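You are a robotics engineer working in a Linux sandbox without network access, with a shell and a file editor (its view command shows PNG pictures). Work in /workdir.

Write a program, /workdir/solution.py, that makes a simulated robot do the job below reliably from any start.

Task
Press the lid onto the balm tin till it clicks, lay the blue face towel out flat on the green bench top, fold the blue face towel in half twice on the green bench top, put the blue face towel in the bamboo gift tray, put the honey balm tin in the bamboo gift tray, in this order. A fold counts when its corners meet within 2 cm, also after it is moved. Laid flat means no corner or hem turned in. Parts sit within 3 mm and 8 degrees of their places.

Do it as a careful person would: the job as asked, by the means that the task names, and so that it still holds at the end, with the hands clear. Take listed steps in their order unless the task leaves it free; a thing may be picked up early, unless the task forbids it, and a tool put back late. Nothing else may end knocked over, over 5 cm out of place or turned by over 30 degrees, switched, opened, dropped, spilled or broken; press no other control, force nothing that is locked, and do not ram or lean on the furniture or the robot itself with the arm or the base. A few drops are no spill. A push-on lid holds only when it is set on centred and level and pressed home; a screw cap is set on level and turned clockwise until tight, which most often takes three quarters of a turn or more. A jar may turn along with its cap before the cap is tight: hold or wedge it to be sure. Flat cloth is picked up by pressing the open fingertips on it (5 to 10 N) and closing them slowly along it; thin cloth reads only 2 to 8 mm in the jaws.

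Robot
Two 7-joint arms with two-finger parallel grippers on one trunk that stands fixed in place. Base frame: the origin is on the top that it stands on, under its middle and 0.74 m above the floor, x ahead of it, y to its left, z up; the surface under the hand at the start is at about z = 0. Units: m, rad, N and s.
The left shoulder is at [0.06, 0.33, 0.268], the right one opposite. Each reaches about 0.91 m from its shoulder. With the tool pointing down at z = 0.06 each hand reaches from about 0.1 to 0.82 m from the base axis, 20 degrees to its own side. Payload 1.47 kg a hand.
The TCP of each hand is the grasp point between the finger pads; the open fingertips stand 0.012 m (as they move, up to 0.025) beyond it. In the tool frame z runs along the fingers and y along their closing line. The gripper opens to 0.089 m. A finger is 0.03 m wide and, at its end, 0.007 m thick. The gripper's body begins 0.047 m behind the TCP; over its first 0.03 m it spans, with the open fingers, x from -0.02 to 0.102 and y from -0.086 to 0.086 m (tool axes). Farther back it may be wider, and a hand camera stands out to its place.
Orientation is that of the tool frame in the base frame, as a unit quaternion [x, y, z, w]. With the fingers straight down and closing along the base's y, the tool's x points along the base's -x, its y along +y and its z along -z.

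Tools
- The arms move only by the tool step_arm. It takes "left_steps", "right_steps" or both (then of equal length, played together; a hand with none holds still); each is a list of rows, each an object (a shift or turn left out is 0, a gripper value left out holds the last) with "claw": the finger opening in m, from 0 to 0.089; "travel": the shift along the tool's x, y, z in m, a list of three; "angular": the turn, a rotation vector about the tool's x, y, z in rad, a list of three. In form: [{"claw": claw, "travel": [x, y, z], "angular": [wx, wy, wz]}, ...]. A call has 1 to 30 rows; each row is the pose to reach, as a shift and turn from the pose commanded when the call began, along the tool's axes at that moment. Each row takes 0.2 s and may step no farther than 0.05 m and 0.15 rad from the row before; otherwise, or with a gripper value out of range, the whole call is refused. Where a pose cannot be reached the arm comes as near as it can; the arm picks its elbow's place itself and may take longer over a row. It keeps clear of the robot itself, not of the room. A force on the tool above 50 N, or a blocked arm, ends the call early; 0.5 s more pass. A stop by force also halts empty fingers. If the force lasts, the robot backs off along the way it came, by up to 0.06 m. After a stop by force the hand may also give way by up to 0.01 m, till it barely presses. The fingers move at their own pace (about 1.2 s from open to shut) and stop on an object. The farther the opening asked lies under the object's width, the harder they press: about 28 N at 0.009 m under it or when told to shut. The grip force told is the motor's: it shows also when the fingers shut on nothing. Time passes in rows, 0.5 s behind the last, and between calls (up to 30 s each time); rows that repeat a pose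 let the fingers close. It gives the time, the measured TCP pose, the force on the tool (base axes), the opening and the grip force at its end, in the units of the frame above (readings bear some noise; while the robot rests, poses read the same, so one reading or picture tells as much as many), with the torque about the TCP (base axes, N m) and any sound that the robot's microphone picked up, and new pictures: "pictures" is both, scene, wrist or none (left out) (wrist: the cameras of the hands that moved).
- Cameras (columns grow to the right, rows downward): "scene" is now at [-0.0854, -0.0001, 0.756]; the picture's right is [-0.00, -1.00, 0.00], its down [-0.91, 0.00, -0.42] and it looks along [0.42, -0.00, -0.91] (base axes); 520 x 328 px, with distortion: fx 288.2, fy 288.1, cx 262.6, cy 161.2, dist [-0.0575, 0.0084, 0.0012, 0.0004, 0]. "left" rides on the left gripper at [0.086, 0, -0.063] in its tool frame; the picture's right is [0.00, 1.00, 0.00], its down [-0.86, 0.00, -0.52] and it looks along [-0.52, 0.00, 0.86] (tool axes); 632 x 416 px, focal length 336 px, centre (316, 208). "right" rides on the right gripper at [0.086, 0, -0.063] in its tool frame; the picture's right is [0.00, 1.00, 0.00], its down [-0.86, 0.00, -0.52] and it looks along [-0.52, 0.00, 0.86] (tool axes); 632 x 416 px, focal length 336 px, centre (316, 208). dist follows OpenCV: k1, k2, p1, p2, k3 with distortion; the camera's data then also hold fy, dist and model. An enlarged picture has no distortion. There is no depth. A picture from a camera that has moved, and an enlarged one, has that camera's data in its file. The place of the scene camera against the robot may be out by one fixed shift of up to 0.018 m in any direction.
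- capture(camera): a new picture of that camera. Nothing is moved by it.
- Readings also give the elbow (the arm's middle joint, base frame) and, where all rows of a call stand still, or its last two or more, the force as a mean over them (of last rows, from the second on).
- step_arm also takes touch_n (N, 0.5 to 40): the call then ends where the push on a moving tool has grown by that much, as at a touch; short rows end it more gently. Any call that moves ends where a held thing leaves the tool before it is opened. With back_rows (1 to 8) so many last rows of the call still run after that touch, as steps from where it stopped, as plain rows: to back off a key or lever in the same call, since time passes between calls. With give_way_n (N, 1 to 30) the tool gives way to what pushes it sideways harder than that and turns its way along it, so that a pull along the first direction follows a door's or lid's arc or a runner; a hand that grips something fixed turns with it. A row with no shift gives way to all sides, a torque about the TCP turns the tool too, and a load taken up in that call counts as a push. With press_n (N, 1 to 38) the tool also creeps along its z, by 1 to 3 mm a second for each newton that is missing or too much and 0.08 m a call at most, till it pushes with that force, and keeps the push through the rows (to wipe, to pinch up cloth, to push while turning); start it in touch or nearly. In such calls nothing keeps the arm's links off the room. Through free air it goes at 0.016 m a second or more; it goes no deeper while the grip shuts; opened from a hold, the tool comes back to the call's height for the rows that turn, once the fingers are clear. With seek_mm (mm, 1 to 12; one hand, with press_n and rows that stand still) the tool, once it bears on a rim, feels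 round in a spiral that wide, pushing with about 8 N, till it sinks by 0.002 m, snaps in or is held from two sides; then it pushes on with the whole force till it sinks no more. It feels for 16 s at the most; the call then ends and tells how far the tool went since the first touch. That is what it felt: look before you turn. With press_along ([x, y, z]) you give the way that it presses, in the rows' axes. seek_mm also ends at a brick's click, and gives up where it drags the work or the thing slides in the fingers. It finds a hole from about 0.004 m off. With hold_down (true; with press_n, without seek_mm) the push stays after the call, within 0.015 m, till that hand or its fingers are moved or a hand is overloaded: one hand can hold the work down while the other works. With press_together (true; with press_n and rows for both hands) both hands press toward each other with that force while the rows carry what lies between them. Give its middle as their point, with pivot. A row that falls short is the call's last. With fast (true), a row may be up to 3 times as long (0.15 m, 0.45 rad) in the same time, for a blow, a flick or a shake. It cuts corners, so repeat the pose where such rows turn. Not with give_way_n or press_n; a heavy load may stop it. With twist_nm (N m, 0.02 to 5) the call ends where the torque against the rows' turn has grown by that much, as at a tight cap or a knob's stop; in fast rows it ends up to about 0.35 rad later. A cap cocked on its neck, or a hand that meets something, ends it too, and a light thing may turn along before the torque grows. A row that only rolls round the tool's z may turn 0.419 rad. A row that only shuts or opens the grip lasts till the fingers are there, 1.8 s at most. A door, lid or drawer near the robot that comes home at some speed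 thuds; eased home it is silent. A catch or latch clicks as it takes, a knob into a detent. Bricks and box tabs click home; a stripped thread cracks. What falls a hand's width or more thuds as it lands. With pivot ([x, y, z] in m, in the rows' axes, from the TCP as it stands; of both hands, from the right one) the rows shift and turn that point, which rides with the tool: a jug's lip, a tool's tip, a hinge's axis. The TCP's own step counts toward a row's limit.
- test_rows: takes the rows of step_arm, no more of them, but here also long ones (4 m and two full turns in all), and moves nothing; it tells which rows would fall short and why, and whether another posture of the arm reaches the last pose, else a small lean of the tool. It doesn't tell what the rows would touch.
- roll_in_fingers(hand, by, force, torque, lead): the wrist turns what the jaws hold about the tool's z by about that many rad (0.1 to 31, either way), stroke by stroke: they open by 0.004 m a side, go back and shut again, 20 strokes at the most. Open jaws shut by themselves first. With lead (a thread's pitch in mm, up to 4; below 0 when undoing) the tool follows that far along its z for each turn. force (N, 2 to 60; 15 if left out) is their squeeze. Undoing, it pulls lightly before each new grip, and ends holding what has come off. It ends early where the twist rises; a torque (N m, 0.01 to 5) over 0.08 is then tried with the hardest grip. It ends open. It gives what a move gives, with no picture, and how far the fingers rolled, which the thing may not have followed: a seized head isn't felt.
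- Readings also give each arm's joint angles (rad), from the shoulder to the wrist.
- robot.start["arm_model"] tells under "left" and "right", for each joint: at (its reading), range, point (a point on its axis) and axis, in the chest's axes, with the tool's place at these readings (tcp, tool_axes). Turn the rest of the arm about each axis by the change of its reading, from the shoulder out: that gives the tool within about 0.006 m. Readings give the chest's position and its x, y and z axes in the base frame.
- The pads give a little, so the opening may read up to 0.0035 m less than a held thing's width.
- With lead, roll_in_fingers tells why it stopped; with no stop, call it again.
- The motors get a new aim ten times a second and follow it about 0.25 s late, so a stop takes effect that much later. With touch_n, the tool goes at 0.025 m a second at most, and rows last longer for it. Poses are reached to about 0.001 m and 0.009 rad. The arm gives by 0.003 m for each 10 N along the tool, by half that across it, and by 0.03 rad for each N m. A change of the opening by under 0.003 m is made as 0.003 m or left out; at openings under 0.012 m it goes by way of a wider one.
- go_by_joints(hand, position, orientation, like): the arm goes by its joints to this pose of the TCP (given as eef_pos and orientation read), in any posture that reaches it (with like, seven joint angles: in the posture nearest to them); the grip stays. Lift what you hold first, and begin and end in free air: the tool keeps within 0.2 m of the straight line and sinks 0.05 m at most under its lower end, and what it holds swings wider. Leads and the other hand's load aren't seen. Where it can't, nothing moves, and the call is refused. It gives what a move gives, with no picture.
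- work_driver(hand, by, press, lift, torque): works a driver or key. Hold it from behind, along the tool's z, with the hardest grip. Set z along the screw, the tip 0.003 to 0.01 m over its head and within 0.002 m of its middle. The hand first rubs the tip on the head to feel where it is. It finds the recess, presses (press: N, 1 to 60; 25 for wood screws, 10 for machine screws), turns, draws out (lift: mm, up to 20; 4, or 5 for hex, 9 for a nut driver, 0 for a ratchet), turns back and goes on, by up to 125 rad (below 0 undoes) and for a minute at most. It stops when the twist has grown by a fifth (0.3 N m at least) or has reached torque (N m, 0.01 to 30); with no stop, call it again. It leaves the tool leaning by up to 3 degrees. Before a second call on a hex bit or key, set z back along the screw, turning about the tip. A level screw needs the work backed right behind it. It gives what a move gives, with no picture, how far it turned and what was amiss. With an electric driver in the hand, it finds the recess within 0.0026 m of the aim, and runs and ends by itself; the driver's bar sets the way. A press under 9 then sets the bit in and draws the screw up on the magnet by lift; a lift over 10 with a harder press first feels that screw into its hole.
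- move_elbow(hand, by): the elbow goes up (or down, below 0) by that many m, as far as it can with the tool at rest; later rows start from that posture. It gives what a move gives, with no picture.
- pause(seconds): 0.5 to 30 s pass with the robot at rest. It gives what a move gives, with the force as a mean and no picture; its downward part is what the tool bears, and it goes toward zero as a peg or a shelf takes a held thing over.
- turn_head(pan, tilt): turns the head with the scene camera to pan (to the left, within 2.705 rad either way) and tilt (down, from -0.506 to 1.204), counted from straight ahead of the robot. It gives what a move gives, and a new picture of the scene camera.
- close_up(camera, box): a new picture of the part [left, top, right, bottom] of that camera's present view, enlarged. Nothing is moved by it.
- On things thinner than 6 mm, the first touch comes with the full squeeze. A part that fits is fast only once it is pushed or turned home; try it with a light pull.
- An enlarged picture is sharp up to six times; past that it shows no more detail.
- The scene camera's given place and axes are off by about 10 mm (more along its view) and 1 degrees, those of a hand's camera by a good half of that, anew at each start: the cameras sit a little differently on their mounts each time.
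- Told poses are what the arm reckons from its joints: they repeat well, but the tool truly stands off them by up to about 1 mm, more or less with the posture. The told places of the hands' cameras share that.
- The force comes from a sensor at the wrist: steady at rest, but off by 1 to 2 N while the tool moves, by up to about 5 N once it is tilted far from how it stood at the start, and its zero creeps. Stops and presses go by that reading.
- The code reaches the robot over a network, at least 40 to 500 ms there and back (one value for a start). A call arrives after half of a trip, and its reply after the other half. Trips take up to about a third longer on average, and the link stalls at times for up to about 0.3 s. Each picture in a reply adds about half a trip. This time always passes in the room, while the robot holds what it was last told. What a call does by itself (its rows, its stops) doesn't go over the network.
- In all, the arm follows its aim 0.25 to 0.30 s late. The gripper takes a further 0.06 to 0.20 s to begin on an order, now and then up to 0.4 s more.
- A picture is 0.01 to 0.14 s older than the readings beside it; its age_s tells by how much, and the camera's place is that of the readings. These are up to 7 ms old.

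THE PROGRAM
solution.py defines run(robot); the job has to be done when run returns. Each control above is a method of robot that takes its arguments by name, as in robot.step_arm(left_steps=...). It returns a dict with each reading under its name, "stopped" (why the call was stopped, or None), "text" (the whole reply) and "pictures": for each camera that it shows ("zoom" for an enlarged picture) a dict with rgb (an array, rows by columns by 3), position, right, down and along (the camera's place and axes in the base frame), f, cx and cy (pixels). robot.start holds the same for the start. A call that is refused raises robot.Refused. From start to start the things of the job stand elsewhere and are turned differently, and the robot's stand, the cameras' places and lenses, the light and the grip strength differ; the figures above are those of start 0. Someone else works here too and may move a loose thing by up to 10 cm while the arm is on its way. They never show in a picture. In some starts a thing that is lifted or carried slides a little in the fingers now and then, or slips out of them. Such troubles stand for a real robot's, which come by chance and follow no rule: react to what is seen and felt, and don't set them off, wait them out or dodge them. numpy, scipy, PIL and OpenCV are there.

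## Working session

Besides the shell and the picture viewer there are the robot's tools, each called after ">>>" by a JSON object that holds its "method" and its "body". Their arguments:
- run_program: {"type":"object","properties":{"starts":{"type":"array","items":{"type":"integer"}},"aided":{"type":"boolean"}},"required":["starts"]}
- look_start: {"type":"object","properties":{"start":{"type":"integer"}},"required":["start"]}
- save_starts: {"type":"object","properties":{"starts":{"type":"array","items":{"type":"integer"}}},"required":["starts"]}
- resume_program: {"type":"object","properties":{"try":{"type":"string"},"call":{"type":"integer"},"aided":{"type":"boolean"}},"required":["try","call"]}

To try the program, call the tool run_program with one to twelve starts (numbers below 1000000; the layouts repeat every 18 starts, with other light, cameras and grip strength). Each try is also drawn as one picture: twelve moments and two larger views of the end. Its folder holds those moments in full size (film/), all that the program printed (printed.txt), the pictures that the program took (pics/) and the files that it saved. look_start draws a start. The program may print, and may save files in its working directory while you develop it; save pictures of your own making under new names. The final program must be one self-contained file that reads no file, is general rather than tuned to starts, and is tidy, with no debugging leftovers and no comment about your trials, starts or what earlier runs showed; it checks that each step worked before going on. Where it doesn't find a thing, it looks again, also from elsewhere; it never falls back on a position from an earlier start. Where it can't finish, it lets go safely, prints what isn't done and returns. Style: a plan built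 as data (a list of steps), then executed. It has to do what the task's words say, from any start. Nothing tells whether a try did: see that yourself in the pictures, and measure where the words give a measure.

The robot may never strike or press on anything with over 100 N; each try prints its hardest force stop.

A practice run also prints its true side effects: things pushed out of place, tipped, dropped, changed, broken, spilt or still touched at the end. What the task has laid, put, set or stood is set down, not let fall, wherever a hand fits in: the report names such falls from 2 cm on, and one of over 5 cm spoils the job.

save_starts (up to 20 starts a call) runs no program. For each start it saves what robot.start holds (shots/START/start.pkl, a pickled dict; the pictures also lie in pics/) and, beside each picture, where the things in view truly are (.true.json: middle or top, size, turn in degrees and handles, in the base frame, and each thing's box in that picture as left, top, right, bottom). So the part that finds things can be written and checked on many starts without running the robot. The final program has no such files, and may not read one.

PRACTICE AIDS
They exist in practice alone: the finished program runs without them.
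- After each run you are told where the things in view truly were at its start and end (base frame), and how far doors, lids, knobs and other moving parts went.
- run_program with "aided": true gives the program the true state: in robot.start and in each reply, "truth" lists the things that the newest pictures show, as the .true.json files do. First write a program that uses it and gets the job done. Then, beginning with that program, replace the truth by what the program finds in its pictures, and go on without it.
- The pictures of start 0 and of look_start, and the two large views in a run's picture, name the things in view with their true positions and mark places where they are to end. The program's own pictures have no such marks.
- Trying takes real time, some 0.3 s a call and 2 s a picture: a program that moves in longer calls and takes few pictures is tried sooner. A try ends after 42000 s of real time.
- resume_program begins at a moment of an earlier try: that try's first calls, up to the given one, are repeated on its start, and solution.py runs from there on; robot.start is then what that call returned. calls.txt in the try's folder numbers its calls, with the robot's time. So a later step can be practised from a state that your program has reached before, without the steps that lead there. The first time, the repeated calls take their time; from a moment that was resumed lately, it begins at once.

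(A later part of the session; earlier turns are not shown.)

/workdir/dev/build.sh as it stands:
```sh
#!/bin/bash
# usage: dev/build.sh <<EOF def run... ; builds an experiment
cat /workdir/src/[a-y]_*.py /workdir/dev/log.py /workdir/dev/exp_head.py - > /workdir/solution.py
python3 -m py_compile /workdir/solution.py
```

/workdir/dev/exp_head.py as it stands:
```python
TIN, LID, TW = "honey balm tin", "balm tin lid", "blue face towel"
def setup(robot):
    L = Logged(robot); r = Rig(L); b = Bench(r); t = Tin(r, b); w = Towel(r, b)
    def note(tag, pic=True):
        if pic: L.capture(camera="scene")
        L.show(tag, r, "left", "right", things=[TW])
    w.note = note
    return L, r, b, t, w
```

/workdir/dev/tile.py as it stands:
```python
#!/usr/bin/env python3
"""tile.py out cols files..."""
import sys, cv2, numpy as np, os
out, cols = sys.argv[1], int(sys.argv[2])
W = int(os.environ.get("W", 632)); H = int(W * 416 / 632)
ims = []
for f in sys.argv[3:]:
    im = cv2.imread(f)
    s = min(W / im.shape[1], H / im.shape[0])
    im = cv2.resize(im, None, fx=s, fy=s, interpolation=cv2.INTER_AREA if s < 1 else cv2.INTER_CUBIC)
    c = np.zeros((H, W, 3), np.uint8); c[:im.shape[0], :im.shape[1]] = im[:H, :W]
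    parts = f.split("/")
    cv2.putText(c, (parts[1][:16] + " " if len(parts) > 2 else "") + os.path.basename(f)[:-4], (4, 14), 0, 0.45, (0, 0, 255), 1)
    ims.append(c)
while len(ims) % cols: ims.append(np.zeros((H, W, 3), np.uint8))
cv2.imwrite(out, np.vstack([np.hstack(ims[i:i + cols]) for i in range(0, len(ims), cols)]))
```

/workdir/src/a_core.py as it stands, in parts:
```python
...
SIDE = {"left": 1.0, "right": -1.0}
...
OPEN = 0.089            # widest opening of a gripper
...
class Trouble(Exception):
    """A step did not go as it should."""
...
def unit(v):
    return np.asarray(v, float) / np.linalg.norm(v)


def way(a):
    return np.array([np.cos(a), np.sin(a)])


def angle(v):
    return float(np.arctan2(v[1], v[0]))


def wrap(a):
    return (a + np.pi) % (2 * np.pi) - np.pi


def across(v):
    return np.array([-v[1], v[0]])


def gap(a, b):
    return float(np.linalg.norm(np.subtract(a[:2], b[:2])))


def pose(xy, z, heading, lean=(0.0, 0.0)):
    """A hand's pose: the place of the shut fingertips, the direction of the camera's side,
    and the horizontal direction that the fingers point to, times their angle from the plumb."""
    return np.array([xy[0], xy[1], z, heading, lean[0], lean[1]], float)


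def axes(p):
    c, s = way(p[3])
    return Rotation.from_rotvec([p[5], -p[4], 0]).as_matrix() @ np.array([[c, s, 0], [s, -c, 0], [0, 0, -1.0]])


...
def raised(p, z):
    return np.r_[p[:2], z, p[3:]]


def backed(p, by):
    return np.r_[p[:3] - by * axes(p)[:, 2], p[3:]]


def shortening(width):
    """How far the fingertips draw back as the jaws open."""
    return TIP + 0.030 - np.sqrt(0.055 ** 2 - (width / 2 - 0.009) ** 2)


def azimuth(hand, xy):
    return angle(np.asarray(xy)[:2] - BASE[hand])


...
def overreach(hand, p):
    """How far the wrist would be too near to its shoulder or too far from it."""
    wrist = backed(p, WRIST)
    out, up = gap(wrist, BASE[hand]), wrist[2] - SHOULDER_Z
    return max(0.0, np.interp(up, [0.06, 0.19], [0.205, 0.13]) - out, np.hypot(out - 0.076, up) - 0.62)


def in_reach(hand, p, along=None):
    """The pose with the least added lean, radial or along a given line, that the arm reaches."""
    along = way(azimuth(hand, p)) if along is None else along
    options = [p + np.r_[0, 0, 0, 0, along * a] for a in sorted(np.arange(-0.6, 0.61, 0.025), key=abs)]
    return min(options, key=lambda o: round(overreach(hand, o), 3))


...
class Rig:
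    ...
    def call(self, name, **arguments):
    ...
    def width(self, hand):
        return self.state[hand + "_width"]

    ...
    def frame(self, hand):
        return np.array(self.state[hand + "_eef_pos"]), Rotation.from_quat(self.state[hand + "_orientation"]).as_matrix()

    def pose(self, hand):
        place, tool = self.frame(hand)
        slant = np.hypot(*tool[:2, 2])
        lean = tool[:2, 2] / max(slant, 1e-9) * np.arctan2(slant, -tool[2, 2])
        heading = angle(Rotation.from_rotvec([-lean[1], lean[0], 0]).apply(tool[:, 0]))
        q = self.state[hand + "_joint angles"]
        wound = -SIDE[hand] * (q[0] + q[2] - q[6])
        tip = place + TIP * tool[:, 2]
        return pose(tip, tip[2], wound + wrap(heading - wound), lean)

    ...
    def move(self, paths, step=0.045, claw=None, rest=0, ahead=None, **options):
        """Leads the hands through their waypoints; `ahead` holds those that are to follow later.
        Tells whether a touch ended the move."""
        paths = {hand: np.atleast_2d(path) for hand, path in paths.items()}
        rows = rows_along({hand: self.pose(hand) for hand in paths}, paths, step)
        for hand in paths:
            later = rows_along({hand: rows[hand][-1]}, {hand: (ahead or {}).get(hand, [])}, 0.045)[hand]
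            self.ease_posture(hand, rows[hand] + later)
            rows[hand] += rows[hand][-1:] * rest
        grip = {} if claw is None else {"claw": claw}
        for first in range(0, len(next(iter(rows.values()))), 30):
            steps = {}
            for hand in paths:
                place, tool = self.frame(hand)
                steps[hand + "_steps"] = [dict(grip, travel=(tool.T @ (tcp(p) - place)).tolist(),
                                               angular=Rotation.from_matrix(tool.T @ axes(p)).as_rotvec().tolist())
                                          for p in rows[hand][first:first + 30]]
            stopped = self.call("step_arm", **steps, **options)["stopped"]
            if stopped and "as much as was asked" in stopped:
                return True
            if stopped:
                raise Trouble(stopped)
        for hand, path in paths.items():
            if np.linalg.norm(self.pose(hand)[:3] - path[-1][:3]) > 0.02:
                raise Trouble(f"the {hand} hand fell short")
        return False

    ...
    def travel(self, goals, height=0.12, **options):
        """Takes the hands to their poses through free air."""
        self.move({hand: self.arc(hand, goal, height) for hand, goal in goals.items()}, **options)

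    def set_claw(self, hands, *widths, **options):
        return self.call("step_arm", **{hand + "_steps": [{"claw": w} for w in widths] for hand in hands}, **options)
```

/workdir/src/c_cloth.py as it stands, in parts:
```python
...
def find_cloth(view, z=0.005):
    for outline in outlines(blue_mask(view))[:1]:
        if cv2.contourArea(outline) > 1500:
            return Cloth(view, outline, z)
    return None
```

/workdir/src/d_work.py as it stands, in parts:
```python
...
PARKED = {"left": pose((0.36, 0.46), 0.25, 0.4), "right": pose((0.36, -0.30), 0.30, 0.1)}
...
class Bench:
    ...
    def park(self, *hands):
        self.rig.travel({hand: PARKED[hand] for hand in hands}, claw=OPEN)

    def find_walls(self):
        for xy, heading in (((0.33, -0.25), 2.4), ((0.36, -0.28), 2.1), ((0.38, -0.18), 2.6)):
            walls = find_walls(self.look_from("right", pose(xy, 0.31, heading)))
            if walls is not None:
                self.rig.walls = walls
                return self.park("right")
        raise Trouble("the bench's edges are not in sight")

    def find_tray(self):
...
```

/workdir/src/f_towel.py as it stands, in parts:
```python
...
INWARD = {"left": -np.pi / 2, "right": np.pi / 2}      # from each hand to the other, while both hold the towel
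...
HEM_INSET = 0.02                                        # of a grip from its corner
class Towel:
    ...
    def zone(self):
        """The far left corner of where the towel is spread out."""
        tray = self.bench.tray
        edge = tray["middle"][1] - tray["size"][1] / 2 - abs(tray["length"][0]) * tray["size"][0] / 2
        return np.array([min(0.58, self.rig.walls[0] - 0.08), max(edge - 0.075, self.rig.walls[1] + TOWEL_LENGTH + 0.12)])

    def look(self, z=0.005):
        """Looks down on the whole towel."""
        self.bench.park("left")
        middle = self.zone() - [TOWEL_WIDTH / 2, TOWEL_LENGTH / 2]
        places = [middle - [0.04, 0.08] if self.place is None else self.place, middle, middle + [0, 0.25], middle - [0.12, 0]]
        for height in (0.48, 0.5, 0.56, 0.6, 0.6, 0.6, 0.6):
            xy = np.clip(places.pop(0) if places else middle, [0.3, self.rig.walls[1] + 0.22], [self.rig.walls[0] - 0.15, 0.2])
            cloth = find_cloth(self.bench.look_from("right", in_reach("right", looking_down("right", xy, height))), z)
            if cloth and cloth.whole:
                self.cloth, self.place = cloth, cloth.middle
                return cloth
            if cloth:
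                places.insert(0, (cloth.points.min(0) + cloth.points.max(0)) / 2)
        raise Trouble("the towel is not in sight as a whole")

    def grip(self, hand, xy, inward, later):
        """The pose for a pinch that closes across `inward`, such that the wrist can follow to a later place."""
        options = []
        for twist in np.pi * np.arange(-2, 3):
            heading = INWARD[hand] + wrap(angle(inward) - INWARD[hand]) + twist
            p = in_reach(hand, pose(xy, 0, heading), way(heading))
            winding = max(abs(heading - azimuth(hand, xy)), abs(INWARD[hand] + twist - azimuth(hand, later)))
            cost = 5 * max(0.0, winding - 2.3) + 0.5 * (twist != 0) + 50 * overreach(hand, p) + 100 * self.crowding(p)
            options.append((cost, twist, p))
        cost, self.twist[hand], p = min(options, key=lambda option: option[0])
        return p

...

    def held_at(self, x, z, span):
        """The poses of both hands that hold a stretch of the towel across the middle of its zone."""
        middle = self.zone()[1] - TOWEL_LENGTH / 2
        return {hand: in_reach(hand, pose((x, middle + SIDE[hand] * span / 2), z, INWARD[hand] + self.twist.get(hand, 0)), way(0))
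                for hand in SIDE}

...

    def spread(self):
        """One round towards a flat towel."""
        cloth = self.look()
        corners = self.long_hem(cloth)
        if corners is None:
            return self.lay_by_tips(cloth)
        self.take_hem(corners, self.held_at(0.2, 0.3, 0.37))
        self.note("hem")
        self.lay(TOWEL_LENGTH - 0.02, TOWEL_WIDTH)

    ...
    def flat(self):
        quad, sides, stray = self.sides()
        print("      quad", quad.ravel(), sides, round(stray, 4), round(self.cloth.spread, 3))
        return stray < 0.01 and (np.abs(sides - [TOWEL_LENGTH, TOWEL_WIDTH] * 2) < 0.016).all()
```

View /workdir/v/a.png

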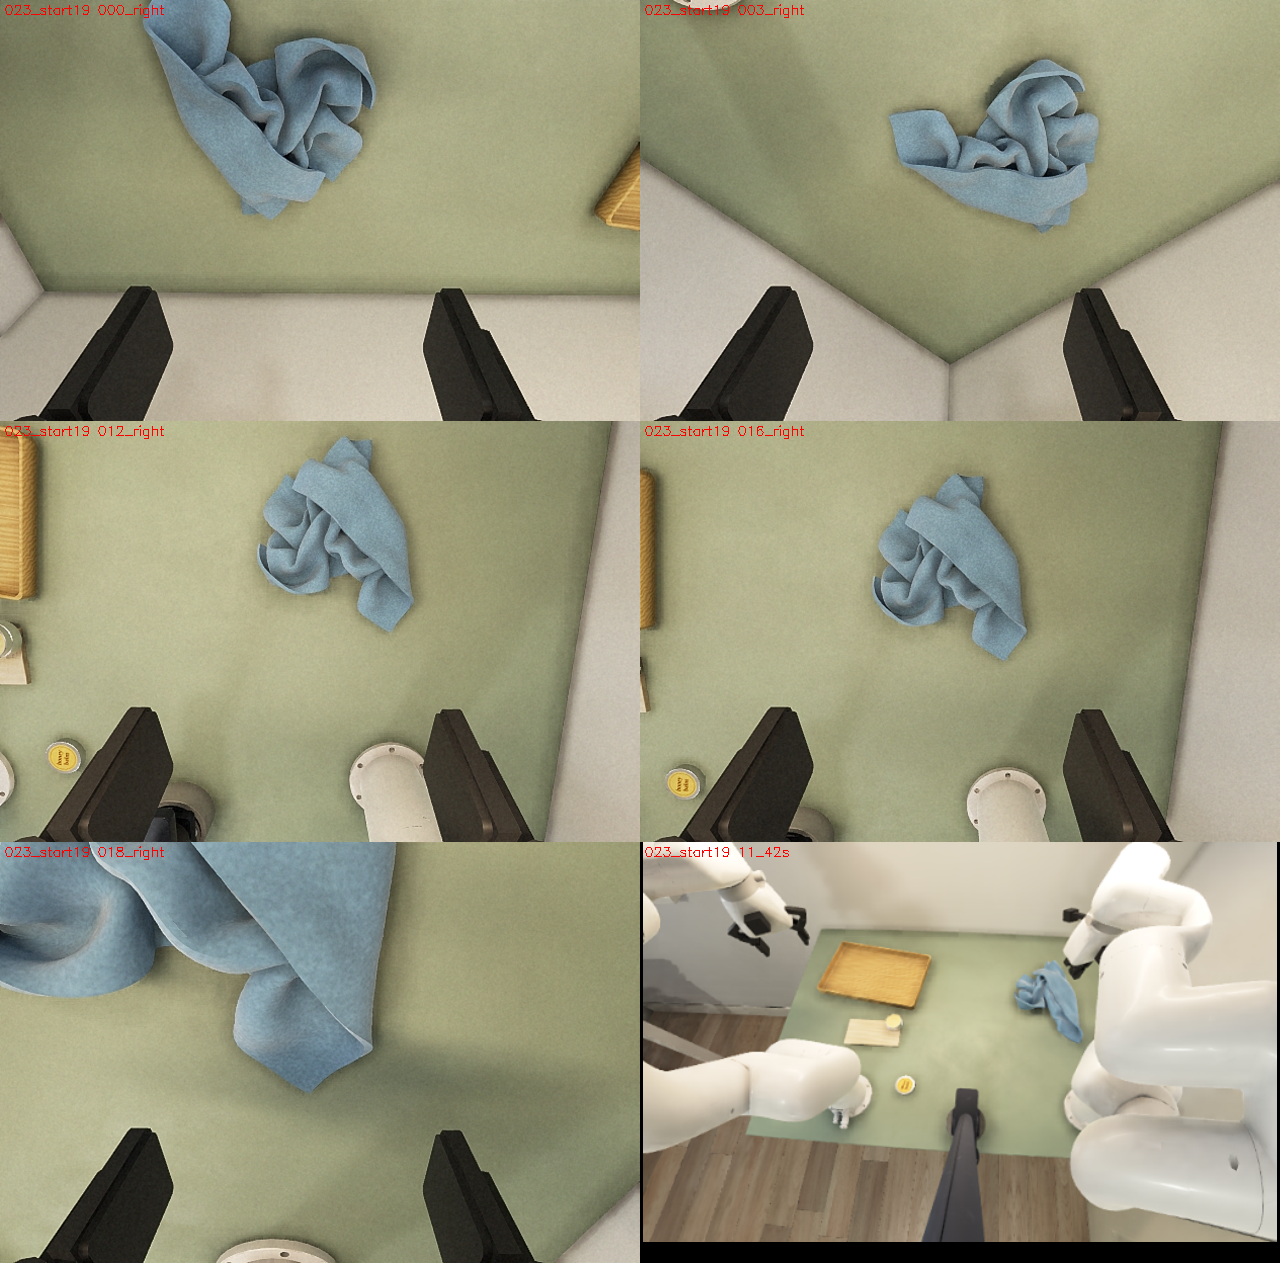

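```bash
cd /workdir && dev/build.sh <<'EOF'
def run(robot):
    L, r, b, t, w = setup(robot)
    def C(*ws, **k):
        o = r.set_claw(["right"], *ws, **k); print(ws, k, "->", o["clock"], o["right_width"], o["right_gripper_force"], o["right_wrist_force"], round(r.pose("right")[2], 4))
    C(0.05, 0.05, press_n=7)
    C(0.025, press_n=7)
    C(0.0, press_n=7)
    C(0.0, 0.0)
    C(0.002)
    C(0.0)
    C(0.008)
    C(0.0)
    C(0.012)
    C(0.0)
    C(0.02)
    C(0.012)
    C(0.008)
    C(0.0)
    L.capture(camera="right")
EOF
```

```text
(no output)
```

>>> {"method": "resume_program", "body": {"try": "023_start19", "call": 16, "aided": true}}

```text
start 19: the program ran to its end; ended at 61 s after 15 calls; force stops 0; side effects: face towel is still touched; picture: runs/024_start19/film.png
truly, at the start (base frame, m): balm tin lid middle [0.097, 0.176, 0.006], turned -11.0 degrees; blue face towel middle [0.435, -0.24, 0.02], its own corners [[0.42, -0.137, 0.019], [0.509, -0.172, 0.003], [0.487, -0.183, 0.029], [0.297, -0.32, 0.003]], 26% lying open; green bench top top [0.314, 0.005, 0.0], turned -90.0 degrees; bamboo gift tray inside top [0.475, 0.335, 0.005], turned -9.0 degrees; honey balm tin middle [0.286, 0.235, 0.022], turned 45.0 degrees; bamboo gift tray middle [0.475, 0.335, 0.014], turned -9.0 degrees; balm board middle [0.257, 0.3, 0.005], turned -90.0 degrees
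truly, at the end (base frame, m): balm tin lid middle [0.097, 0.176, 0.006], turned -11.0 degrees; blue face towel middle [0.436, -0.242, 0.02], its own corners [[0.42, -0.137, 0.019], [0.509, -0.172, 0.003], [0.479, -0.185, 0.028], [0.299, -0.33, 0.004]], 27% lying open; green bench top top [0.314, 0.005, 0.0], turned -90.0 degrees; bamboo gift tray inside top [0.475, 0.335, 0.005], turned -9.0 degrees; honey balm tin middle [0.286, 0.235, 0.022], turned 45.0 degrees; bamboo gift tray middle [0.475, 0.335, 0.014], turned -9.0 degrees; balm board middle [0.257, 0.3, 0.005], turned -90.0 degrees
(0.05, 0.05) {'press_n': 7} -> 34.0 0.0501 0.9 [-0.9, -0.1, 4.1] 0.0043
(0.025,) {'press_n': 7} -> 35.9 0.0243 1.0 [1.5, -0.1, 6.0] 0.006
(0.0,) {'press_n': 7} -> 41.5 0.0036 5.8 [-0.3, -0.2, 8.2] 0.0053
(0.0, 0.0) {} -> 42.6 0.0036 5.7 [0.0, -0.3, 8.2] 0.0053
(0.002,) {} -> 44.8 0.0033 5.3 [-0.2, 0.2, 1.4] 0.0072
(0.0,) {} -> 50.5 0.0033 4.8 [-0.2, 0.2, 1.1] 0.0072
(0.008,) {} -> 51.5 0.0087 0.0 [-0.3, 0.3, 1.3] 0.0075
(0.0,) {} -> 52.8 0.0 2.3 [-0.2, 0.1, 0.1] 0.0065
(0.012,) {} -> 54.1 0.012 0.0 [-0.2, -0.3, 0.4] 0.0067
(0.0,) {} -> 55.4 0.0 20.8 [-0.6, 0.1, -0.2] 0.0067
(0.02,) {} -> 56.6 0.0201 0.0 [-0.2, -0.2, 0.2] 0.0068
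(0.012,) {} -> 57.7 0.0099 0.3 [-0.2, 0.1, -0.1] 0.0067
(0.008,) {} -> 59.4 0.0075 0.1 [0.0, -0.1, -0.2] 0.0067
(0.0,) {} -> 60.5 0.0 8.6 [-0.2, -0.1, -0.2] 0.0067
```

```bash
cd /workdir && dev/build.sh <<'EOF'
def run(robot):
    L, r, b, t, w = setup(robot)
    p = raised(r.pose("right"), 0)
    def C(*ws, **k):
        t0 = r.state["clock"]
        o = r.set_claw(["right"], *ws, **k); print(ws, k, "-> dt", round(o["clock"] - t0, 1), o["right_width"], o["right_gripper_force"], o["right_wrist_force"], round(r.pose("right")[2], 4))
    def reset(W):
        r.set_claw(["right"], 0.02)
        r.move({"right": raised(p, 0.03)}, claw=0.02)
        r.move({"right": raised(p, 0.03)}, claw=W)
        r.move({"right": raised(p, -0.006)}, step=0.005, touch_n=2.5)
    C(0.05, 0.05, 0.05, 0.0, press_n=7); L.capture(camera="right"); reset(0.05)
    C(0.05, 0.05, 0.05, 0.013, 0.0, press_n=7); reset(0.05)
    C(0.05, 0.05, 0.05, 0.025, 0.007, press_n=7); C(0.0, press_n=7); reset(0.05)
    C(0.05, 0.05, 0.05, 0.025, 0.001, press_n=7); reset(0.05)
    C(0.05, 0.05, 0.05, 0.025, 0.0, press_n=10); reset(0.05)
    C(0.05, 0.05, 0.05, 0.025, 0.0, press_n=4); reset(0.07)
    C(0.07, 0.07, 0.07, 0.035, 0.0, press_n=7);  L.capture(camera="right"); reset(0.05)
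    C(0.05, 0.05, 0.05, 0.025, 0.0, press_n=7); reset(0.05)
    C(0.05, 0.05, 0.05, press_n=7); C(0.0); L.capture(camera="right")
EOF
```

```text
(no output)
```

>>> {"method": "resume_program", "body": {"try": "023_start19", "call": 16, "aided": true}}

```text
start 19: the program ran to its end; ended at 124 s after 46 calls; force stops 0; side effects: face towel is still touched; picture: runs/025_start19/film.png
truly, at the start (base frame, m): balm tin lid middle [0.097, 0.176, 0.006], turned -11.0 degrees; blue face towel middle [0.435, -0.24, 0.02], its own corners [[0.42, -0.137, 0.019], [0.509, -0.172, 0.003], [0.487, -0.183, 0.029], [0.297, -0.32, 0.003]], 26% lying open; green bench top top [0.314, 0.005, 0.0], turned -90.0 degrees; bamboo gift tray inside top [0.475, 0.335, 0.005], turned -9.0 degrees; honey balm tin middle [0.286, 0.235, 0.022], turned 45.0 degrees; bamboo gift tray middle [0.475, 0.335, 0.014], turned -9.0 degrees; balm board middle [0.257, 0.3, 0.005], turned -90.0 degrees
truly, at the end (base frame, m): balm tin lid middle [0.097, 0.176, 0.006], turned -11.0 degrees; blue face towel middle [0.427, -0.246, 0.02], its own corners [[0.42, -0.137, 0.019], [0.509, -0.172, 0.003], [0.477, -0.2, 0.043], [0.278, -0.287, 0.003]], 26% lying open; green bench top top [0.314, 0.005, 0.0], turned -90.0 degrees; bamboo gift tray inside top [0.475, 0.335, 0.005], turned -9.0 degrees; honey balm tin middle [0.286, 0.235, 0.022], turned 45.0 degrees; bamboo gift tray middle [0.475, 0.335, 0.014], turned -9.0 degrees; balm board middle [0.257, 0.3, 0.005], turned -90.0 degrees
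(0.05, 0.05, 0.05, 0.0) {'press_n': 7} -> dt 6.3 0.0036 6.9 [0.6, -0.2, 6.5] 0.0056
(0.05, 0.05, 0.05, 0.013, 0.0) {'press_n': 7} -> dt 7.6 0.0069 12.6 [-0.5, -1.6, 7.8] 0.0049
(0.05, 0.05, 0.05, 0.025, 0.007) {'press_n': 7} -> dt 2.7 0.0093 10.5 [0.5, -1.1, 6.4] 0.0048
(0.0,) {'press_n': 7} -> dt 1.0 0.0072 24.2 [0.0, -0.1, 8.5] 0.0047
(0.05, 0.05, 0.05, 0.025, 0.001) {'press_n': 7} -> dt 3.2 0.0084 26.2 [-1.0, -2.1, 9.1] 0.0021
(0.05, 0.05, 0.05, 0.025, 0.0) {'press_n': 10} -> dt 3.1 0.0075 14.6 [-1.7, 0.3, 12.4] 0.0057
(0.05, 0.05, 0.05, 0.025, 0.0) {'press_n': 4} -> dt 2.8 0.0087 26.4 [-0.7, 0.2, 4.1] 0.0048
(0.07, 0.07, 0.07, 0.035, 0.0) {'press_n': 7} -> dt 3.7 0.0081 18.5 [-1.1, -1.4, 7.9] 0.0006
(0.05, 0.05, 0.05, 0.025, 0.0) {'press_n': 7} -> dt 2.8 0.0105 25.8 [0.9, 0.4, 5.8] 0.005
(0.05, 0.05, 0.05) {'press_n': 7} -> dt 1.3 0.0507 1.2 [-0.8, 0.6, 6.1] 0.003
(0.0,) {} -> dt 2.4 0.0084 25.8 [-0.1, 2.0, 12.2] 0.0053
```

```bash
cd /workdir && dev/build.sh <<'EOF'
def run(robot):
    L, r, b, t, w = setup(robot)
    p = raised(r.pose("right"), 0)
    def C(*ws, **k):
        t0 = r.state["clock"]
        o = r.set_claw(["right"], *ws, **k); print(ws, k, "-> dt", round(o["clock"] - t0, 1), o["right_width"], o["right_gripper_force"], o["right_wrist_force"], round(r.pose("right")[2], 4))
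    def reset(W):
        r.set_claw(["right"], 0.02)
        r.move({"right": raised(p, 0.03)}, claw=0.02)
        r.move({"right": raised(p, 0.03)}, claw=W)
        r.move({"right": raised(p, -0.006)}, step=0.005, touch_n=2.5)
    C(0.05, 0.05, 0.05, 0.025, 0.009, press_n=7); C(0.0045, press_n=7); C(0.0, press_n=7); L.capture(camera="right")
    r.move({"right": raised(p, 0.12)}); print(r.width("right"), r.state["right_gripper_force"]); L.capture(camera="right")
    r.move({"right": raised(p, 0.02)})
    reset(0.05)
    C(0.05, 0.05, 0.05, 0.025, 0.009, 0.0045, 0.0, press_n=7); reset(0.05)
    C(0.05, 0.05, 0.05, 0.005, 0.0, press_n=7); reset(0.05)
    C(0.05, 0.05, 0.05, 0.005, press_n=7); C(0.0, press_n=7)
EOF
```

```text
(no output)
```

>>> {"method": "resume_program", "body": {"try": "023_start19", "call": 16, "aided": true}}

```text
start 19: the program ran to its end; ended at 84 s after 23 calls; force stops 0; side effects: face towel is still touched; picture: runs/026_start19/film.png
truly, at the start (base frame, m): balm tin lid middle [0.097, 0.176, 0.006], turned -11.0 degrees; blue face towel middle [0.435, -0.24, 0.02], its own corners [[0.42, -0.137, 0.019], [0.509, -0.172, 0.003], [0.487, -0.183, 0.029], [0.297, -0.32, 0.003]], 26% lying open; green bench top top [0.314, 0.005, 0.0], turned -90.0 degrees; bamboo gift tray inside top [0.475, 0.335, 0.005], turned -9.0 degrees; honey balm tin middle [0.286, 0.235, 0.022], turned 45.0 degrees; bamboo gift tray middle [0.475, 0.335, 0.014], turned -9.0 degrees; balm board middle [0.257, 0.3, 0.005], turned -90.0 degrees
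truly, at the end (base frame, m): balm tin lid middle [0.097, 0.176, 0.006], turned -11.0 degrees; blue face towel middle [0.426, -0.246, 0.019], its own corners [[0.419, -0.137, 0.02], [0.509, -0.172, 0.003], [0.482, -0.196, 0.04], [0.277, -0.351, 0.014]], 26% lying open; green bench top top [0.314, 0.005, 0.0], turned -90.0 degrees; bamboo gift tray inside top [0.475, 0.335, 0.005], turned -9.0 degrees; honey balm tin middle [0.286, 0.235, 0.022], turned 45.0 degrees; bamboo gift tray middle [0.475, 0.335, 0.014], turned -9.0 degrees; balm board middle [0.257, 0.3, 0.005], turned -90.0 degrees
(0.05, 0.05, 0.05, 0.025, 0.009) {'press_n': 7} -> dt 2.9 0.0072 2.6 [0.2, 0.0, 6.1] 0.006
(0.0045,) {'press_n': 7} -> dt 1.1 0.0027 11.0 [-1.4, -0.4, 7.3] 0.0056
(0.0,) {'press_n': 7} -> dt 5.6 0.0027 11.3 [-1.3, -0.4, 7.2] 0.0056
0.0027 10.7
(0.05, 0.05, 0.05, 0.025, 0.009, 0.0045, 0.0) {'press_n': 7} -> dt 8.7 0.0072 11.1 [-0.1, -1.4, 6.9] 0.0074
(0.05, 0.05, 0.05, 0.005, 0.0) {'press_n': 7} -> dt 7.8 0.0081 11.2 [0.8, 0.0, 6.7] 0.0065
(0.05, 0.05, 0.05, 0.005) {'press_n': 7} -> dt 2.9 0.0075 14.7 [0.9, -0.3, 6.4] 0.0068
(0.0,) {'press_n': 7} -> dt 0.9 0.0075 14.5 [1.2, -0.1, 6.4] 0.0068
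```

```bash
cd /workdir && dev/build.sh <<'EOF'
def run(robot):
    L, r, b, t, w = setup(robot)
    p = raised(r.pose("right"), 0)
    def show(tag, t0):
        o = r.state; print(tag, "-> dt", round(o["clock"] - t0, 1), o["right_width"], o["right_gripper_force"], o["right_wrist_force"], round(r.pose("right")[2], 4))
    def C(*ws, **k):
        t0 = r.state["clock"]; r.set_claw(["right"], *ws, **k); show((ws, k), t0)
    def M(claw, n, dx=0.0004, **k):
        t0 = r.state["clock"]; o = r.call("step_arm", right_steps=[{"claw": claw, "travel": [dx * (i + 1), 0, 0]} for i in range(n)], **k); show(("moving", claw, n, dx, k), t0)
        return o
    def P():
        t0 = r.state["clock"]; r.call("pause", seconds=0.5); show("pause", t0)
    C(0.05, 0.05, 0.05, press_n=7)
    o = M(0.0, 1, 0.002); print(o["text"]); P(); P(); M(0.0, 1, 0.002); P(); M(0.0, 5, -0.001)
    r.move({"right": raised(p, 0.03)}); show("up", 0)
    C(0.0); M(0.0, 3, 0.002)
    C(0.004); C(0.0); C(0.006); C(0.0)
EOF
```

```text
(no output)
```

>>> {"method": "resume_program", "body": {"try": "023_start19", "call": 16, "aided": true}}

```text
start 19: the program crashed; ended at 43 s after 8 calls; force stops 0; side effects: none; picture: runs/027_start19/film.png
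truly, at the start (base frame, m): balm tin lid middle [0.097, 0.176, 0.006], turned -11.0 degrees; blue face towel middle [0.435, -0.24, 0.02], its own corners [[0.42, -0.137, 0.019], [0.509, -0.172, 0.003], [0.487, -0.183, 0.029], [0.297, -0.32, 0.003]], 26% lying open; green bench top top [0.314, 0.005, 0.0], turned -90.0 degrees; bamboo gift tray inside top [0.475, 0.335, 0.005], turned -9.0 degrees; honey balm tin middle [0.286, 0.235, 0.022], turned 45.0 degrees; bamboo gift tray middle [0.475, 0.335, 0.014], turned -9.0 degrees; balm board middle [0.257, 0.3, 0.005], turned -90.0 degrees
truly, at the end (base frame, m): balm tin lid middle [0.097, 0.176, 0.006], turned -11.0 degrees; blue face towel middle [0.435, -0.243, 0.02], its own corners [[0.42, -0.137, 0.02], [0.509, -0.172, 0.003], [0.479, -0.185, 0.028], [0.298, -0.348, 0.003]], 26% lying open; green bench top top [0.314, 0.005, 0.0], turned -90.0 degrees; bamboo gift tray inside top [0.475, 0.335, 0.005], turned -9.0 degrees; honey balm tin middle [0.286, 0.235, 0.022], turned 45.0 degrees; bamboo gift tray middle [0.475, 0.335, 0.014], turned -9.0 degrees; balm board middle [0.257, 0.3, 0.005], turned -90.0 degrees
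((0.05, 0.05, 0.05), {'press_n': 7}) -> dt 1.3 0.0504 1.1 [-1.8, 0.0, 6.9] 0.0037
('moving', 0.0, 1, 0.002, {}) -> dt 1.4 0.0075 2.4 [0.2, -0.1, 7.9] 0.0057
clock: 35.6
left_eef_pos: [0.3601, 0.46, 0.2739]
left_orientation: [0.98, 0.199, 0.002, 0.001]
left_wrist_force: [-0.1, -0.2, -0.1]
left_ft_torque: [0.02, -0.02, 0.01]
left_width: 0.0888
left_gripper_force: 0.1
left_joint angles: [0.106, -0.576, -0.417, 2.386, -0.229, 1.295, 0.215]
left_elbow: [-0.0562, 0.364, 0.54]
right_eef_pos: [0.343, -0.3095, 0.0302]
right_orientation: [0.996, 0.084, 0.002, 0.0]
right_wrist_force: [0.2, -0.1, 7.9]
right_ft_torque: [-0.03, 0.03, -0.02]
right_width: 0.0075
right_gripper_force: 2.4
right_joint angles: [-1.037, -0.38, 1.295, 2.862, 0.796, 0.524, -0.653]
right_elbow: [0.0548, -0.2219, 0.5449]
right joints allow a turn about the tool's z of: [0.0, -2.793]
chest position: [-0.0001, 0.0, 0.2679]
chest axes: [[1.0, 0.0, 0.0001], [0.0, 1.0, -0.0001], [-0.0001, 0.0001, 1.0]]
head pan, tilt: [0.065, 1.14]
pause -> dt 1.1 0.0015 3.7 [-0.9, 0.2, 8.6] 0.0054
pause -> dt 1.1 0.0015 4.2 [-0.9, -0.1, 8.9] 0.0054
('moving', 0.0, 1, 0.002, {}) -> dt 0.9 0.0015 3.6 [-3.1, -0.2, 10.8] 0.0051
pause -> dt 1.1 0.0012 3.0 [-3.0, -0.2, 10.8] 0.0051
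('moving', 0.0, 5, -0.001, {}) -> dt 1.7 0.0009 2.0 [2.6, 0.2, 7.3] 0.0052
   [8] step_arm stopped in row 1 (right hand): the held thing left the tool; the commanded pose is now the measured one []
Traceback (most recent call last):
  File "solution.py", line 1046, in run
    r.move({"right": raised(p, 0.03)}); show("up", 0)
    ~~~~~~^^^^^^^^^^^^^^^^^^^^^^^^^^^^
  File "solution.py", line 243, in move
    raise Trouble(stopped)
<run_path>.Trouble: stopped in row 1 (right hand): the held thing left the tool; the commanded pose is now the measured one
```

```bash
cd /workdir && cat > /tmp/pv.txt <<'EOF'
def run(robot):
    L, r, b, t, w = setup(robot)
    p = raised(r.pose("right"), 0)
    def C(*ws, **k):
        t0 = r.state["clock"]
        o = r.set_claw(["right"], *ws, **k); print(np.round(ws, 3), k, "-> dt", round(o["clock"] - t0, 1), o["right_width"], o["right_gripper_force"], o["right_wrist_force"], round(r.pose("right")[2], 4))
    def reset(W):
        r.move({"right": raised(p, 0.03)})
        r.move({"right": raised(p, 0.03)}, claw=W)
        r.move({"right": raised(p, -0.006)}, step=0.005, touch_n=2.5)
    VARIANT
    L.capture(camera="right")
    r.move({"right": raised(p, 0.1)}); print(r.width("right"), r.state["right_gripper_force"]); L.capture(camera="right"); w.note("up", False)
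EOF
sed 's/VARIANT/C(0.05, 0.05, 0.05, 0.044, 0.038, 0.032, 0.026, 0.02, 0.014, 0.0, press_n=8)/' /tmp/pv.txt | dev/build.sh
```

```text
(no output)
```

>>> {"method": "resume_program", "body": {"try": "023_start19", "call": 16, "aided": true}}

```text
start 19: the program crashed; ended at 43 s after 3 calls; force stops 0; side effects: none; picture: runs/028_start19/film.png
truly, at the start (base frame, m): balm tin lid middle [0.097, 0.176, 0.006], turned -11.0 degrees; blue face towel middle [0.435, -0.24, 0.02], its own corners [[0.42, -0.137, 0.019], [0.509, -0.172, 0.003], [0.487, -0.183, 0.029], [0.297, -0.32, 0.003]], 26% lying open; green bench top top [0.314, 0.005, 0.0], turned -90.0 degrees; bamboo gift tray inside top [0.475, 0.335, 0.005], turned -9.0 degrees; honey balm tin middle [0.286, 0.235, 0.022], turned 45.0 degrees; bamboo gift tray middle [0.475, 0.335, 0.014], turned -9.0 degrees; balm board middle [0.257, 0.3, 0.005], turned -90.0 degrees
truly, at the end (base frame, m): balm tin lid middle [0.097, 0.176, 0.006], turned -11.0 degrees; blue face towel middle [0.434, -0.24, 0.02], its own corners [[0.42, -0.137, 0.019], [0.509, -0.172, 0.003], [0.48, -0.185, 0.027], [0.289, -0.308, 0.005]], 26% lying open; green bench top top [0.314, 0.005, 0.0], turned -90.0 degrees; bamboo gift tray inside top [0.475, 0.335, 0.005], turned -9.0 degrees; honey balm tin middle [0.286, 0.235, 0.022], turned 45.0 degrees; bamboo gift tray middle [0.475, 0.335, 0.014], turned -9.0 degrees; balm board middle [0.257, 0.3, 0.005], turned -90.0 degrees
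[0.05  0.05  0.05  0.044 0.038 0.032 0.026 0.02  0.014 0.   ] {'press_n': 8} -> dt 8.5 0.0 2.7 [-2.3, -0.4, 9.8] 0.005
   [3] step_arm stopped in row 3 (right hand): the held thing left the tool; the commanded pose is now the measured one []
Traceback (most recent call last):
  File "solution.py", line 1044, in run
    r.move({"right": raised(p, 0.1)}); print(r.width("right"), r.state["right_gripper_force"]); L.capture(camera="right"); w.note("up", False)
    ~~~~~~^^^^^^^^^^^^^^^^^^^^^^^^^^^
  File "solution.py", line 243, in move
    raise Trouble(stopped)
<run_path>.Trouble: stopped in row 3 (right hand): the held thing left the tool; the commanded pose is now the measured one
```

```bash
cd /workdir && sed 's/VARIANT/reset(0.075); C(0.075, 0.075, 0.075, 0.04, 0.0, press_n=7)/' /tmp/pv.txt | dev/build.sh
```

```text
(no output)
```

>>> {"method": "resume_program", "body": {"try": "023_start19", "call": 16, "aided": true}}

```text
start 19: the program ran to its end; ended at 43 s after 7 calls; force stops 0; side effects: face towel is still touched; picture: runs/029_start19/film.png
truly, at the start (base frame, m): balm tin lid middle [0.097, 0.176, 0.006], turned -11.0 degrees; blue face towel middle [0.435, -0.24, 0.02], its own corners [[0.42, -0.137, 0.019], [0.509, -0.172, 0.003], [0.487, -0.183, 0.029], [0.297, -0.32, 0.003]], 26% lying open; green bench top top [0.314, 0.005, 0.0], turned -90.0 degrees; bamboo gift tray inside top [0.475, 0.335, 0.005], turned -9.0 degrees; honey balm tin middle [0.286, 0.235, 0.022], turned 45.0 degrees; bamboo gift tray middle [0.475, 0.335, 0.014], turned -9.0 degrees; balm board middle [0.257, 0.3, 0.005], turned -90.0 degrees
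truly, at the end (base frame, m): balm tin lid middle [0.097, 0.176, 0.006], turned -11.0 degrees; blue face towel middle [0.429, -0.243, 0.036], its own corners [[0.419, -0.137, 0.02], [0.509, -0.172, 0.003], [0.482, -0.188, 0.031], [0.303, -0.322, 0.124]], 24% lying open; green bench top top [0.314, 0.005, 0.0], turned -90.0 degrees; bamboo gift tray inside top [0.475, 0.335, 0.005], turned -9.0 degrees; honey balm tin middle [0.286, 0.235, 0.022], turned 45.0 degrees; bamboo gift tray middle [0.475, 0.335, 0.014], turned -9.0 degrees; balm board middle [0.257, 0.3, 0.005], turned -90.0 degrees
[0.075 0.075 0.075 0.04  0.   ] {'press_n': 7} -> dt 3.6 0.0084 25.3 [-3.1, 0.9, 8.8] 0.0007
0.0084 26.1
[7] t=42.9 real=32 up | l [ 0.36   0.46   0.249  0.401  0.004 -0.001] F[-0.1, -0.1, -0.1] w=0.0888 g=0.1 | r [ 0.338 -0.311  0.098  0.162  0.002  0.   ] F[-0.1, 0.0, -0.6] w=0.0084 g=26.1
      own [[0.419, -0.137, 0.02], [0.509, -0.172, 0.003], [0.482, -0.188, 0.031], [0.303, -0.322, 0.124]] open 0.24 top 0.124
```

```bash
cd /workdir && W=480 dev/tile.py v/a.png 3 runs/025_start19/pics/02*_right.png runs/028_start19/pics/*_right.png runs/029_start19/pics/*_right.png; ls runs/025_start19/pics/
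```

```text
025_right.json
025_right.png
066_right.json
066_right.png
081_right.json
081_right.png
```

View /workdir/v/a.png

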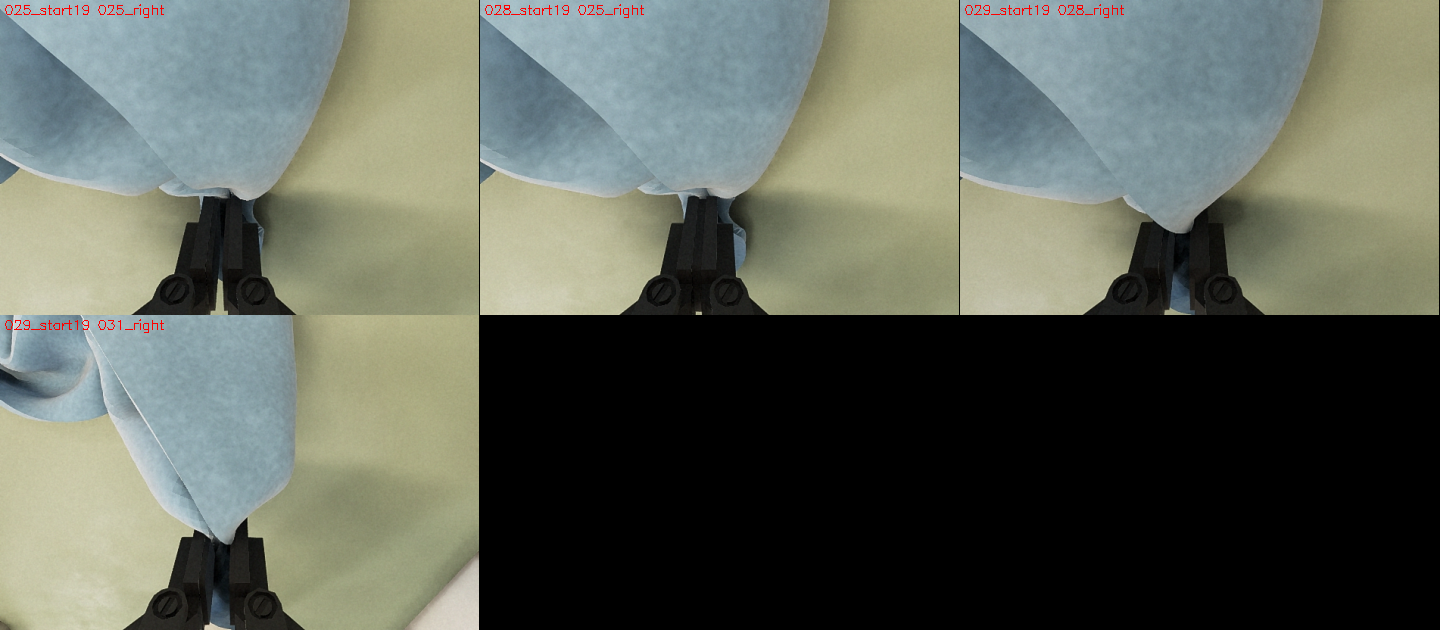

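```bash
cd /workdir && python3 - <<'EOF'
p='src/a_core.py'; s=open(p).read()
s=s.replace('''        grip = {} if claw is None else {"claw": claw}
''','''        claws = claw if isinstance(claw, dict) else dict.fromkeys(paths, claw)
''')
s=s.replace('''                place, tool = self.frame(hand)
                steps[hand + "_steps"]''','''                place, tool = self.frame(hand)
                grip = {} if claws[hand] is None else {"claw": claws[hand]}
                steps[hand + "_steps"]''')
open(p,'w').write(s)
p='src/f_towel.py'; s=open(p).read()
a=s.index("    def grip(self"); b=s.index("    def held_at")
s=s[:a]+'''    def grip(self, hand, xy, along, later, lean=(0.0, 0.0)):
        """The pose for a pinch that closes across `along`, such that the wrist can follow to a later place."""
        options = []
        for twist in np.pi * np.arange(-2, 3):
            heading = INWARD[hand] + wrap(angle(along) - INWARD[hand]) + twist
            p = in_reach(hand, pose(xy, 0, heading, lean), way(heading))
            winding = max(abs(heading - azimuth(hand, xy)), abs(INWARD[hand] + twist - azimuth(hand, later)))
            cost = 5 * max(0.0, winding - 2.3) + 0.5 * (twist != 0) + 50 * overreach(hand, p) + 100 * self.crowding(p)
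            options.append((cost, twist, p))
        cost, self.twist[hand], p = min(options, key=lambda option: option[0])
        return p

    def crowding(self, p):
        """How far the gripper's body would come too near to a wall."""
        body = p[:2] + np.array([[0.11, 0.035, -0.1], [0.11, -0.035, -0.1], [0, 0.07, -0.1], [0, -0.07, -0.1],
                                 [-0.05, 0, -0.2]]) @ axes(p)[:2].T
        return max(0.0, body[:, 0].max() + 0.012 - self.rig.walls[0], self.rig.walls[1] + 0.012 - body[:, 1].min())

    def tip_grip(self, hand, corner, along, later):
        """The pose and opening that scoop up a whole tip, with both fingers on the bench."""
        return self.grip(hand, corner.place + 0.035 * corner.inward, along, later), 0.08 if corner.opening > 1.15 else 0.065

    def hem_grip(self, hand, corner, along, later, inset=HEM_INSET, layers=1):
        """The pose and opening that take a hem, with one finger beside it on the bench and one on the cloth."""
        hem = max(corner.edges, key=lambda edge: edge @ along)
        onto = across(hem) * np.sign(across(hem) @ corner.inward)
        width = 0.033 + 0.005 * layers
        return self.grip(hand, corner.place + inset * hem + (width / 2 - 0.007) * onto, along, later,
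                         onto * 0.0033 * layers / width), width

    def sight(self, hand, corner, z=0.005, reach=0.03):
        """The corner as the hand over it sees it."""
        cloth = find_cloth(self.bench.look(hand), z)
        near = [c for c in (cloth.corners() if cloth else []) if gap(c.place, corner.place) < reach and c.inward @ corner.inward > 0.7]
        if not near:
            raise Trouble("the towel's corner is not where it showed")
        return min(near, key=lambda c: gap(c.place, corner.place))

    def take(self, corners, plan):
        """Looks at the corners from close by and pinches them; `plan` gives the hands' grips for them."""
        grips = plan(corners)
        self.rig.travel({hand: backed(p, 0.085) for hand, (p, _) in grips.items()}, claw=OPEN, rest=1,
                        ahead={hand: [p] for hand, (p, _) in grips.items()})
        corners = {hand: self.sight(hand, corner) for hand, corner in corners.items()}
        self.pinch(plan(corners))
        return corners

    def pinch(self, grips, force=7):
        def down_to(*heights):
            return {hand: [backed(p, z - shortening(width)) for z in heights] for hand, (p, width) in grips.items()}

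        self.rig.move(down_to(0.06, 0.025), step=0.02, claw={hand: width for hand, (_, width) in grips.items()}, rest=1)
        self.rig.move(down_to(-0.006), step=0.005, touch_n=2.5)
        self.rig.call("step_arm", press_n=force, **{hand + "_steps": [{"claw": width * share} for share in (1, 1, 1, 0.5, 0)]
                                                    for hand, (_, width) in grips.items()})
        self.check_hold(*grips)

    def check_hold(self, *hands):
        for hand in hands:
            if not 0.0015 < self.rig.width(hand) < 0.03:
                raise Trouble(f"the {hand} hand doesn't hold the towel")

    def release(self, *hands, width=0.02):
        self.rig.set_claw(hands, width)
        self.rig.move({hand: backed(self.rig.pose(hand), 0.07) for hand in hands}, step=0.025)

    def take_tip(self, hand, corner, later):
        self.take({hand: corner}, lambda seen: {hand: self.tip_grip(hand, seen[hand], seen[hand].inward, later)})

    def take_hem(self, corners, later):
        """Pinches a hem near both its ends."""
        def plan(seen):
            along = unit(seen["left"].place - seen["right"].place)
            return {hand: (self.tip_grip if corner.opening < 1.15 else self.hem_grip)(hand, corner, -SIDE[hand] * along, later[hand])
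                    for hand, corner in seen.items()}

        return self.take(corners, plan)

'''+s[b:]
s=s.replace('''    def look(self, z=0.005):
        """Looks down on the whole towel."""
        self.bench.park("left")
''','''    def look(self, z=0.005):
        """Looks down on the whole towel."""
        if gap(self.rig.pose("left"), PARKED["left"]) > 0.02:
            self.bench.park("left")
''')
s=s.replace('''    def spread(self):
        """One round towards a flat towel."""
        cloth = self.look()
''','''    def spread(self):
        """One round towards a flat towel."""
        cloth = self.cloth
''')
open(p,'w').write(s)
EOF
cat > /tmp/flat.txt <<'EOF'
def run(robot):
    L, r, b, t, w = setup(robot)
    b.find_walls(); print("walls", r.walls); print(b.find_tray(), w.zone())
    for i in range(5):
        f = w.flat(); w.note(f"round {i} flat {f}", False)
        if f: break
        w.spread()
EOF
dev/build.sh < /tmp/flat.txt
```

```text
(no output)
```

>>> {"method": "run_program", "body": {"starts": [19], "aided": true}}

```text
start 19: the program crashed; ended at 98 s after 40 calls; force stops 0; side effects: none; picture: runs/030_start19/film.png
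truly, at the start (base frame, m): balm tin lid middle [0.097, 0.176, 0.006], turned -11.0 degrees; blue face towel middle [0.435, -0.24, 0.02], its own corners [[0.42, -0.137, 0.019], [0.509, -0.172, 0.003], [0.487, -0.183, 0.029], [0.297, -0.32, 0.003]], 26% lying open; green bench top top [0.314, 0.005, 0.0], turned -90.0 degrees; bamboo gift tray inside top [0.475, 0.335, 0.005], turned -9.0 degrees; honey balm tin middle [0.286, 0.235, 0.022], turned 45.0 degrees; bamboo gift tray middle [0.475, 0.335, 0.014], turned -9.0 degrees; balm board middle [0.257, 0.3, 0.005], turned -90.0 degrees
truly, at the end (base frame, m): balm tin lid middle [0.097, 0.176, 0.006], turned -11.0 degrees; blue face towel middle [0.54, -0.141, 0.013], its own corners [[0.376, -0.063, 0.005], [0.597, 0.106, 0.011], [0.476, -0.228, 0.003], [0.559, -0.395, 0.023]], 43% lying open; green bench top top [0.314, 0.005, 0.0], turned -90.0 degrees; bamboo gift tray inside top [0.475, 0.335, 0.005], turned -9.0 degrees; honey balm tin middle [0.286, 0.235, 0.022], turned 45.0 degrees; bamboo gift tray middle [0.475, 0.335, 0.014], turned -9.0 degrees; balm board middle [0.257, 0.3, 0.005], turned -90.0 degrees
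0.006 g=11.6 | r [ 0.291 -0.364  0.264  1.574 -0.     0.003] F[-0.1, 1.6, -0.7] w=0.0069 g=19.0
      own [[0.273, -0.067, 0.087], [0.293, 0.135, 0.287], [0.337, -0.23, 0.12], [0.297, -0.401, 0.259]] open 0.19 top 0.293
[30] t=76.9 real=263 laid | l [ 0.561  0.097  0.014 -1.572  0.001  0.001] F[-0.2, -1.2, 0.1] w=0.0051 g=26.2 | r [ 0.56  -0.364  0.015  1.562  0.001 -0.007] F[-0.2, 1.0, -0.2] w=0.0069 g=18.9
      own [[0.376, -0.063, 0.004], [0.562, 0.131, 0.037], [0.476, -0.228, 0.003], [0.566, -0.401, 0.01]] open 0.39 top 0.044
      quad [ 0.4   -0.046  0.596  0.099  0.587 -0.499  0.568 -0.398] [0.244 0.598 0.103 0.39 ] 0.0992 0.434
[35] t=88.0 real=279 round 1 flat False | l [ 0.36   0.461  0.248  0.392  0.007 -0.005] F[0.0, 0.1, 0.0] w=0.0888 g=0.1 | r [ 0.408 -0.134  0.369  0.004  0.35   0.003] F[-0.4, 0.1, -0.1] w=0.0888 g=0.0
      own [[0.376, -0.063, 0.005], [0.597, 0.106, 0.011], [0.476, -0.228, 0.003], [0.559, -0.395, 0.023]] open 0.43 top 0.041
      hem [ 0.382 -0.063] [ 0.566 -0.402] 0.386 1.58 0.76 0.0 0.0
   [40] step_arm stopped in row 4 (right hand): the held thing left the tool; the commanded pose is now the measured one []
Traceback (most recent call last):
  File "solution.py", line 1049, in run
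    w.spread()
    ~~~~~~~~^^
  File "solution.py", line 983, in spread
    return self.lay_by_tips(cloth)
           ~~~~~~~~~~~~~~~~^^^^^^^
  File "solution.py", line 946, in lay_by_tips
    self.take_tip("right", max(tips, key=lambda c: gap(c.place, cloth.middle) - 0.05 * c.opening), later["right"])
    ~~~~~~~~~~~~~^^^^^^^^^^^^^^^^^^^^^^^^^^^^^^^^^^^^^^^^^^^^^^^^^^^^^^^^^^^^^^^^^^^^^^^^^^^^^^^^^^^^^^^^^^^^^^^^^
  File "solution.py", line 904, in take_tip
    self.take({hand: corner}, lambda seen: {hand: self.tip_grip(hand, seen[hand], seen[hand].inward, later)})
    ~~~~~~~~~^^^^^^^^^^^^^^^^^^^^^^^^^^^^^^^^^^^^^^^^^^^^^^^^^^^^^^^^^^^^^^^^^^^^^^^^^^^^^^^^^^^^^^^^^^^^^^^^
  File "solution.py", line 881, in take
    self.pinch(plan(corners))
    ~~~~~~~~~~^^^^^^^^^^^^^^^
  File "solution.py", line 892, in pinch
    self.check_hold(*grips)
    ~~~~~~~~~~~~~~~^^^^^^^^
  File "solution.py", line 897, in check_hold
    raise Trouble(f"the {hand} hand doesn't hold the towel")
<run_path>.Trouble: the right hand doesn't hold the towel
```

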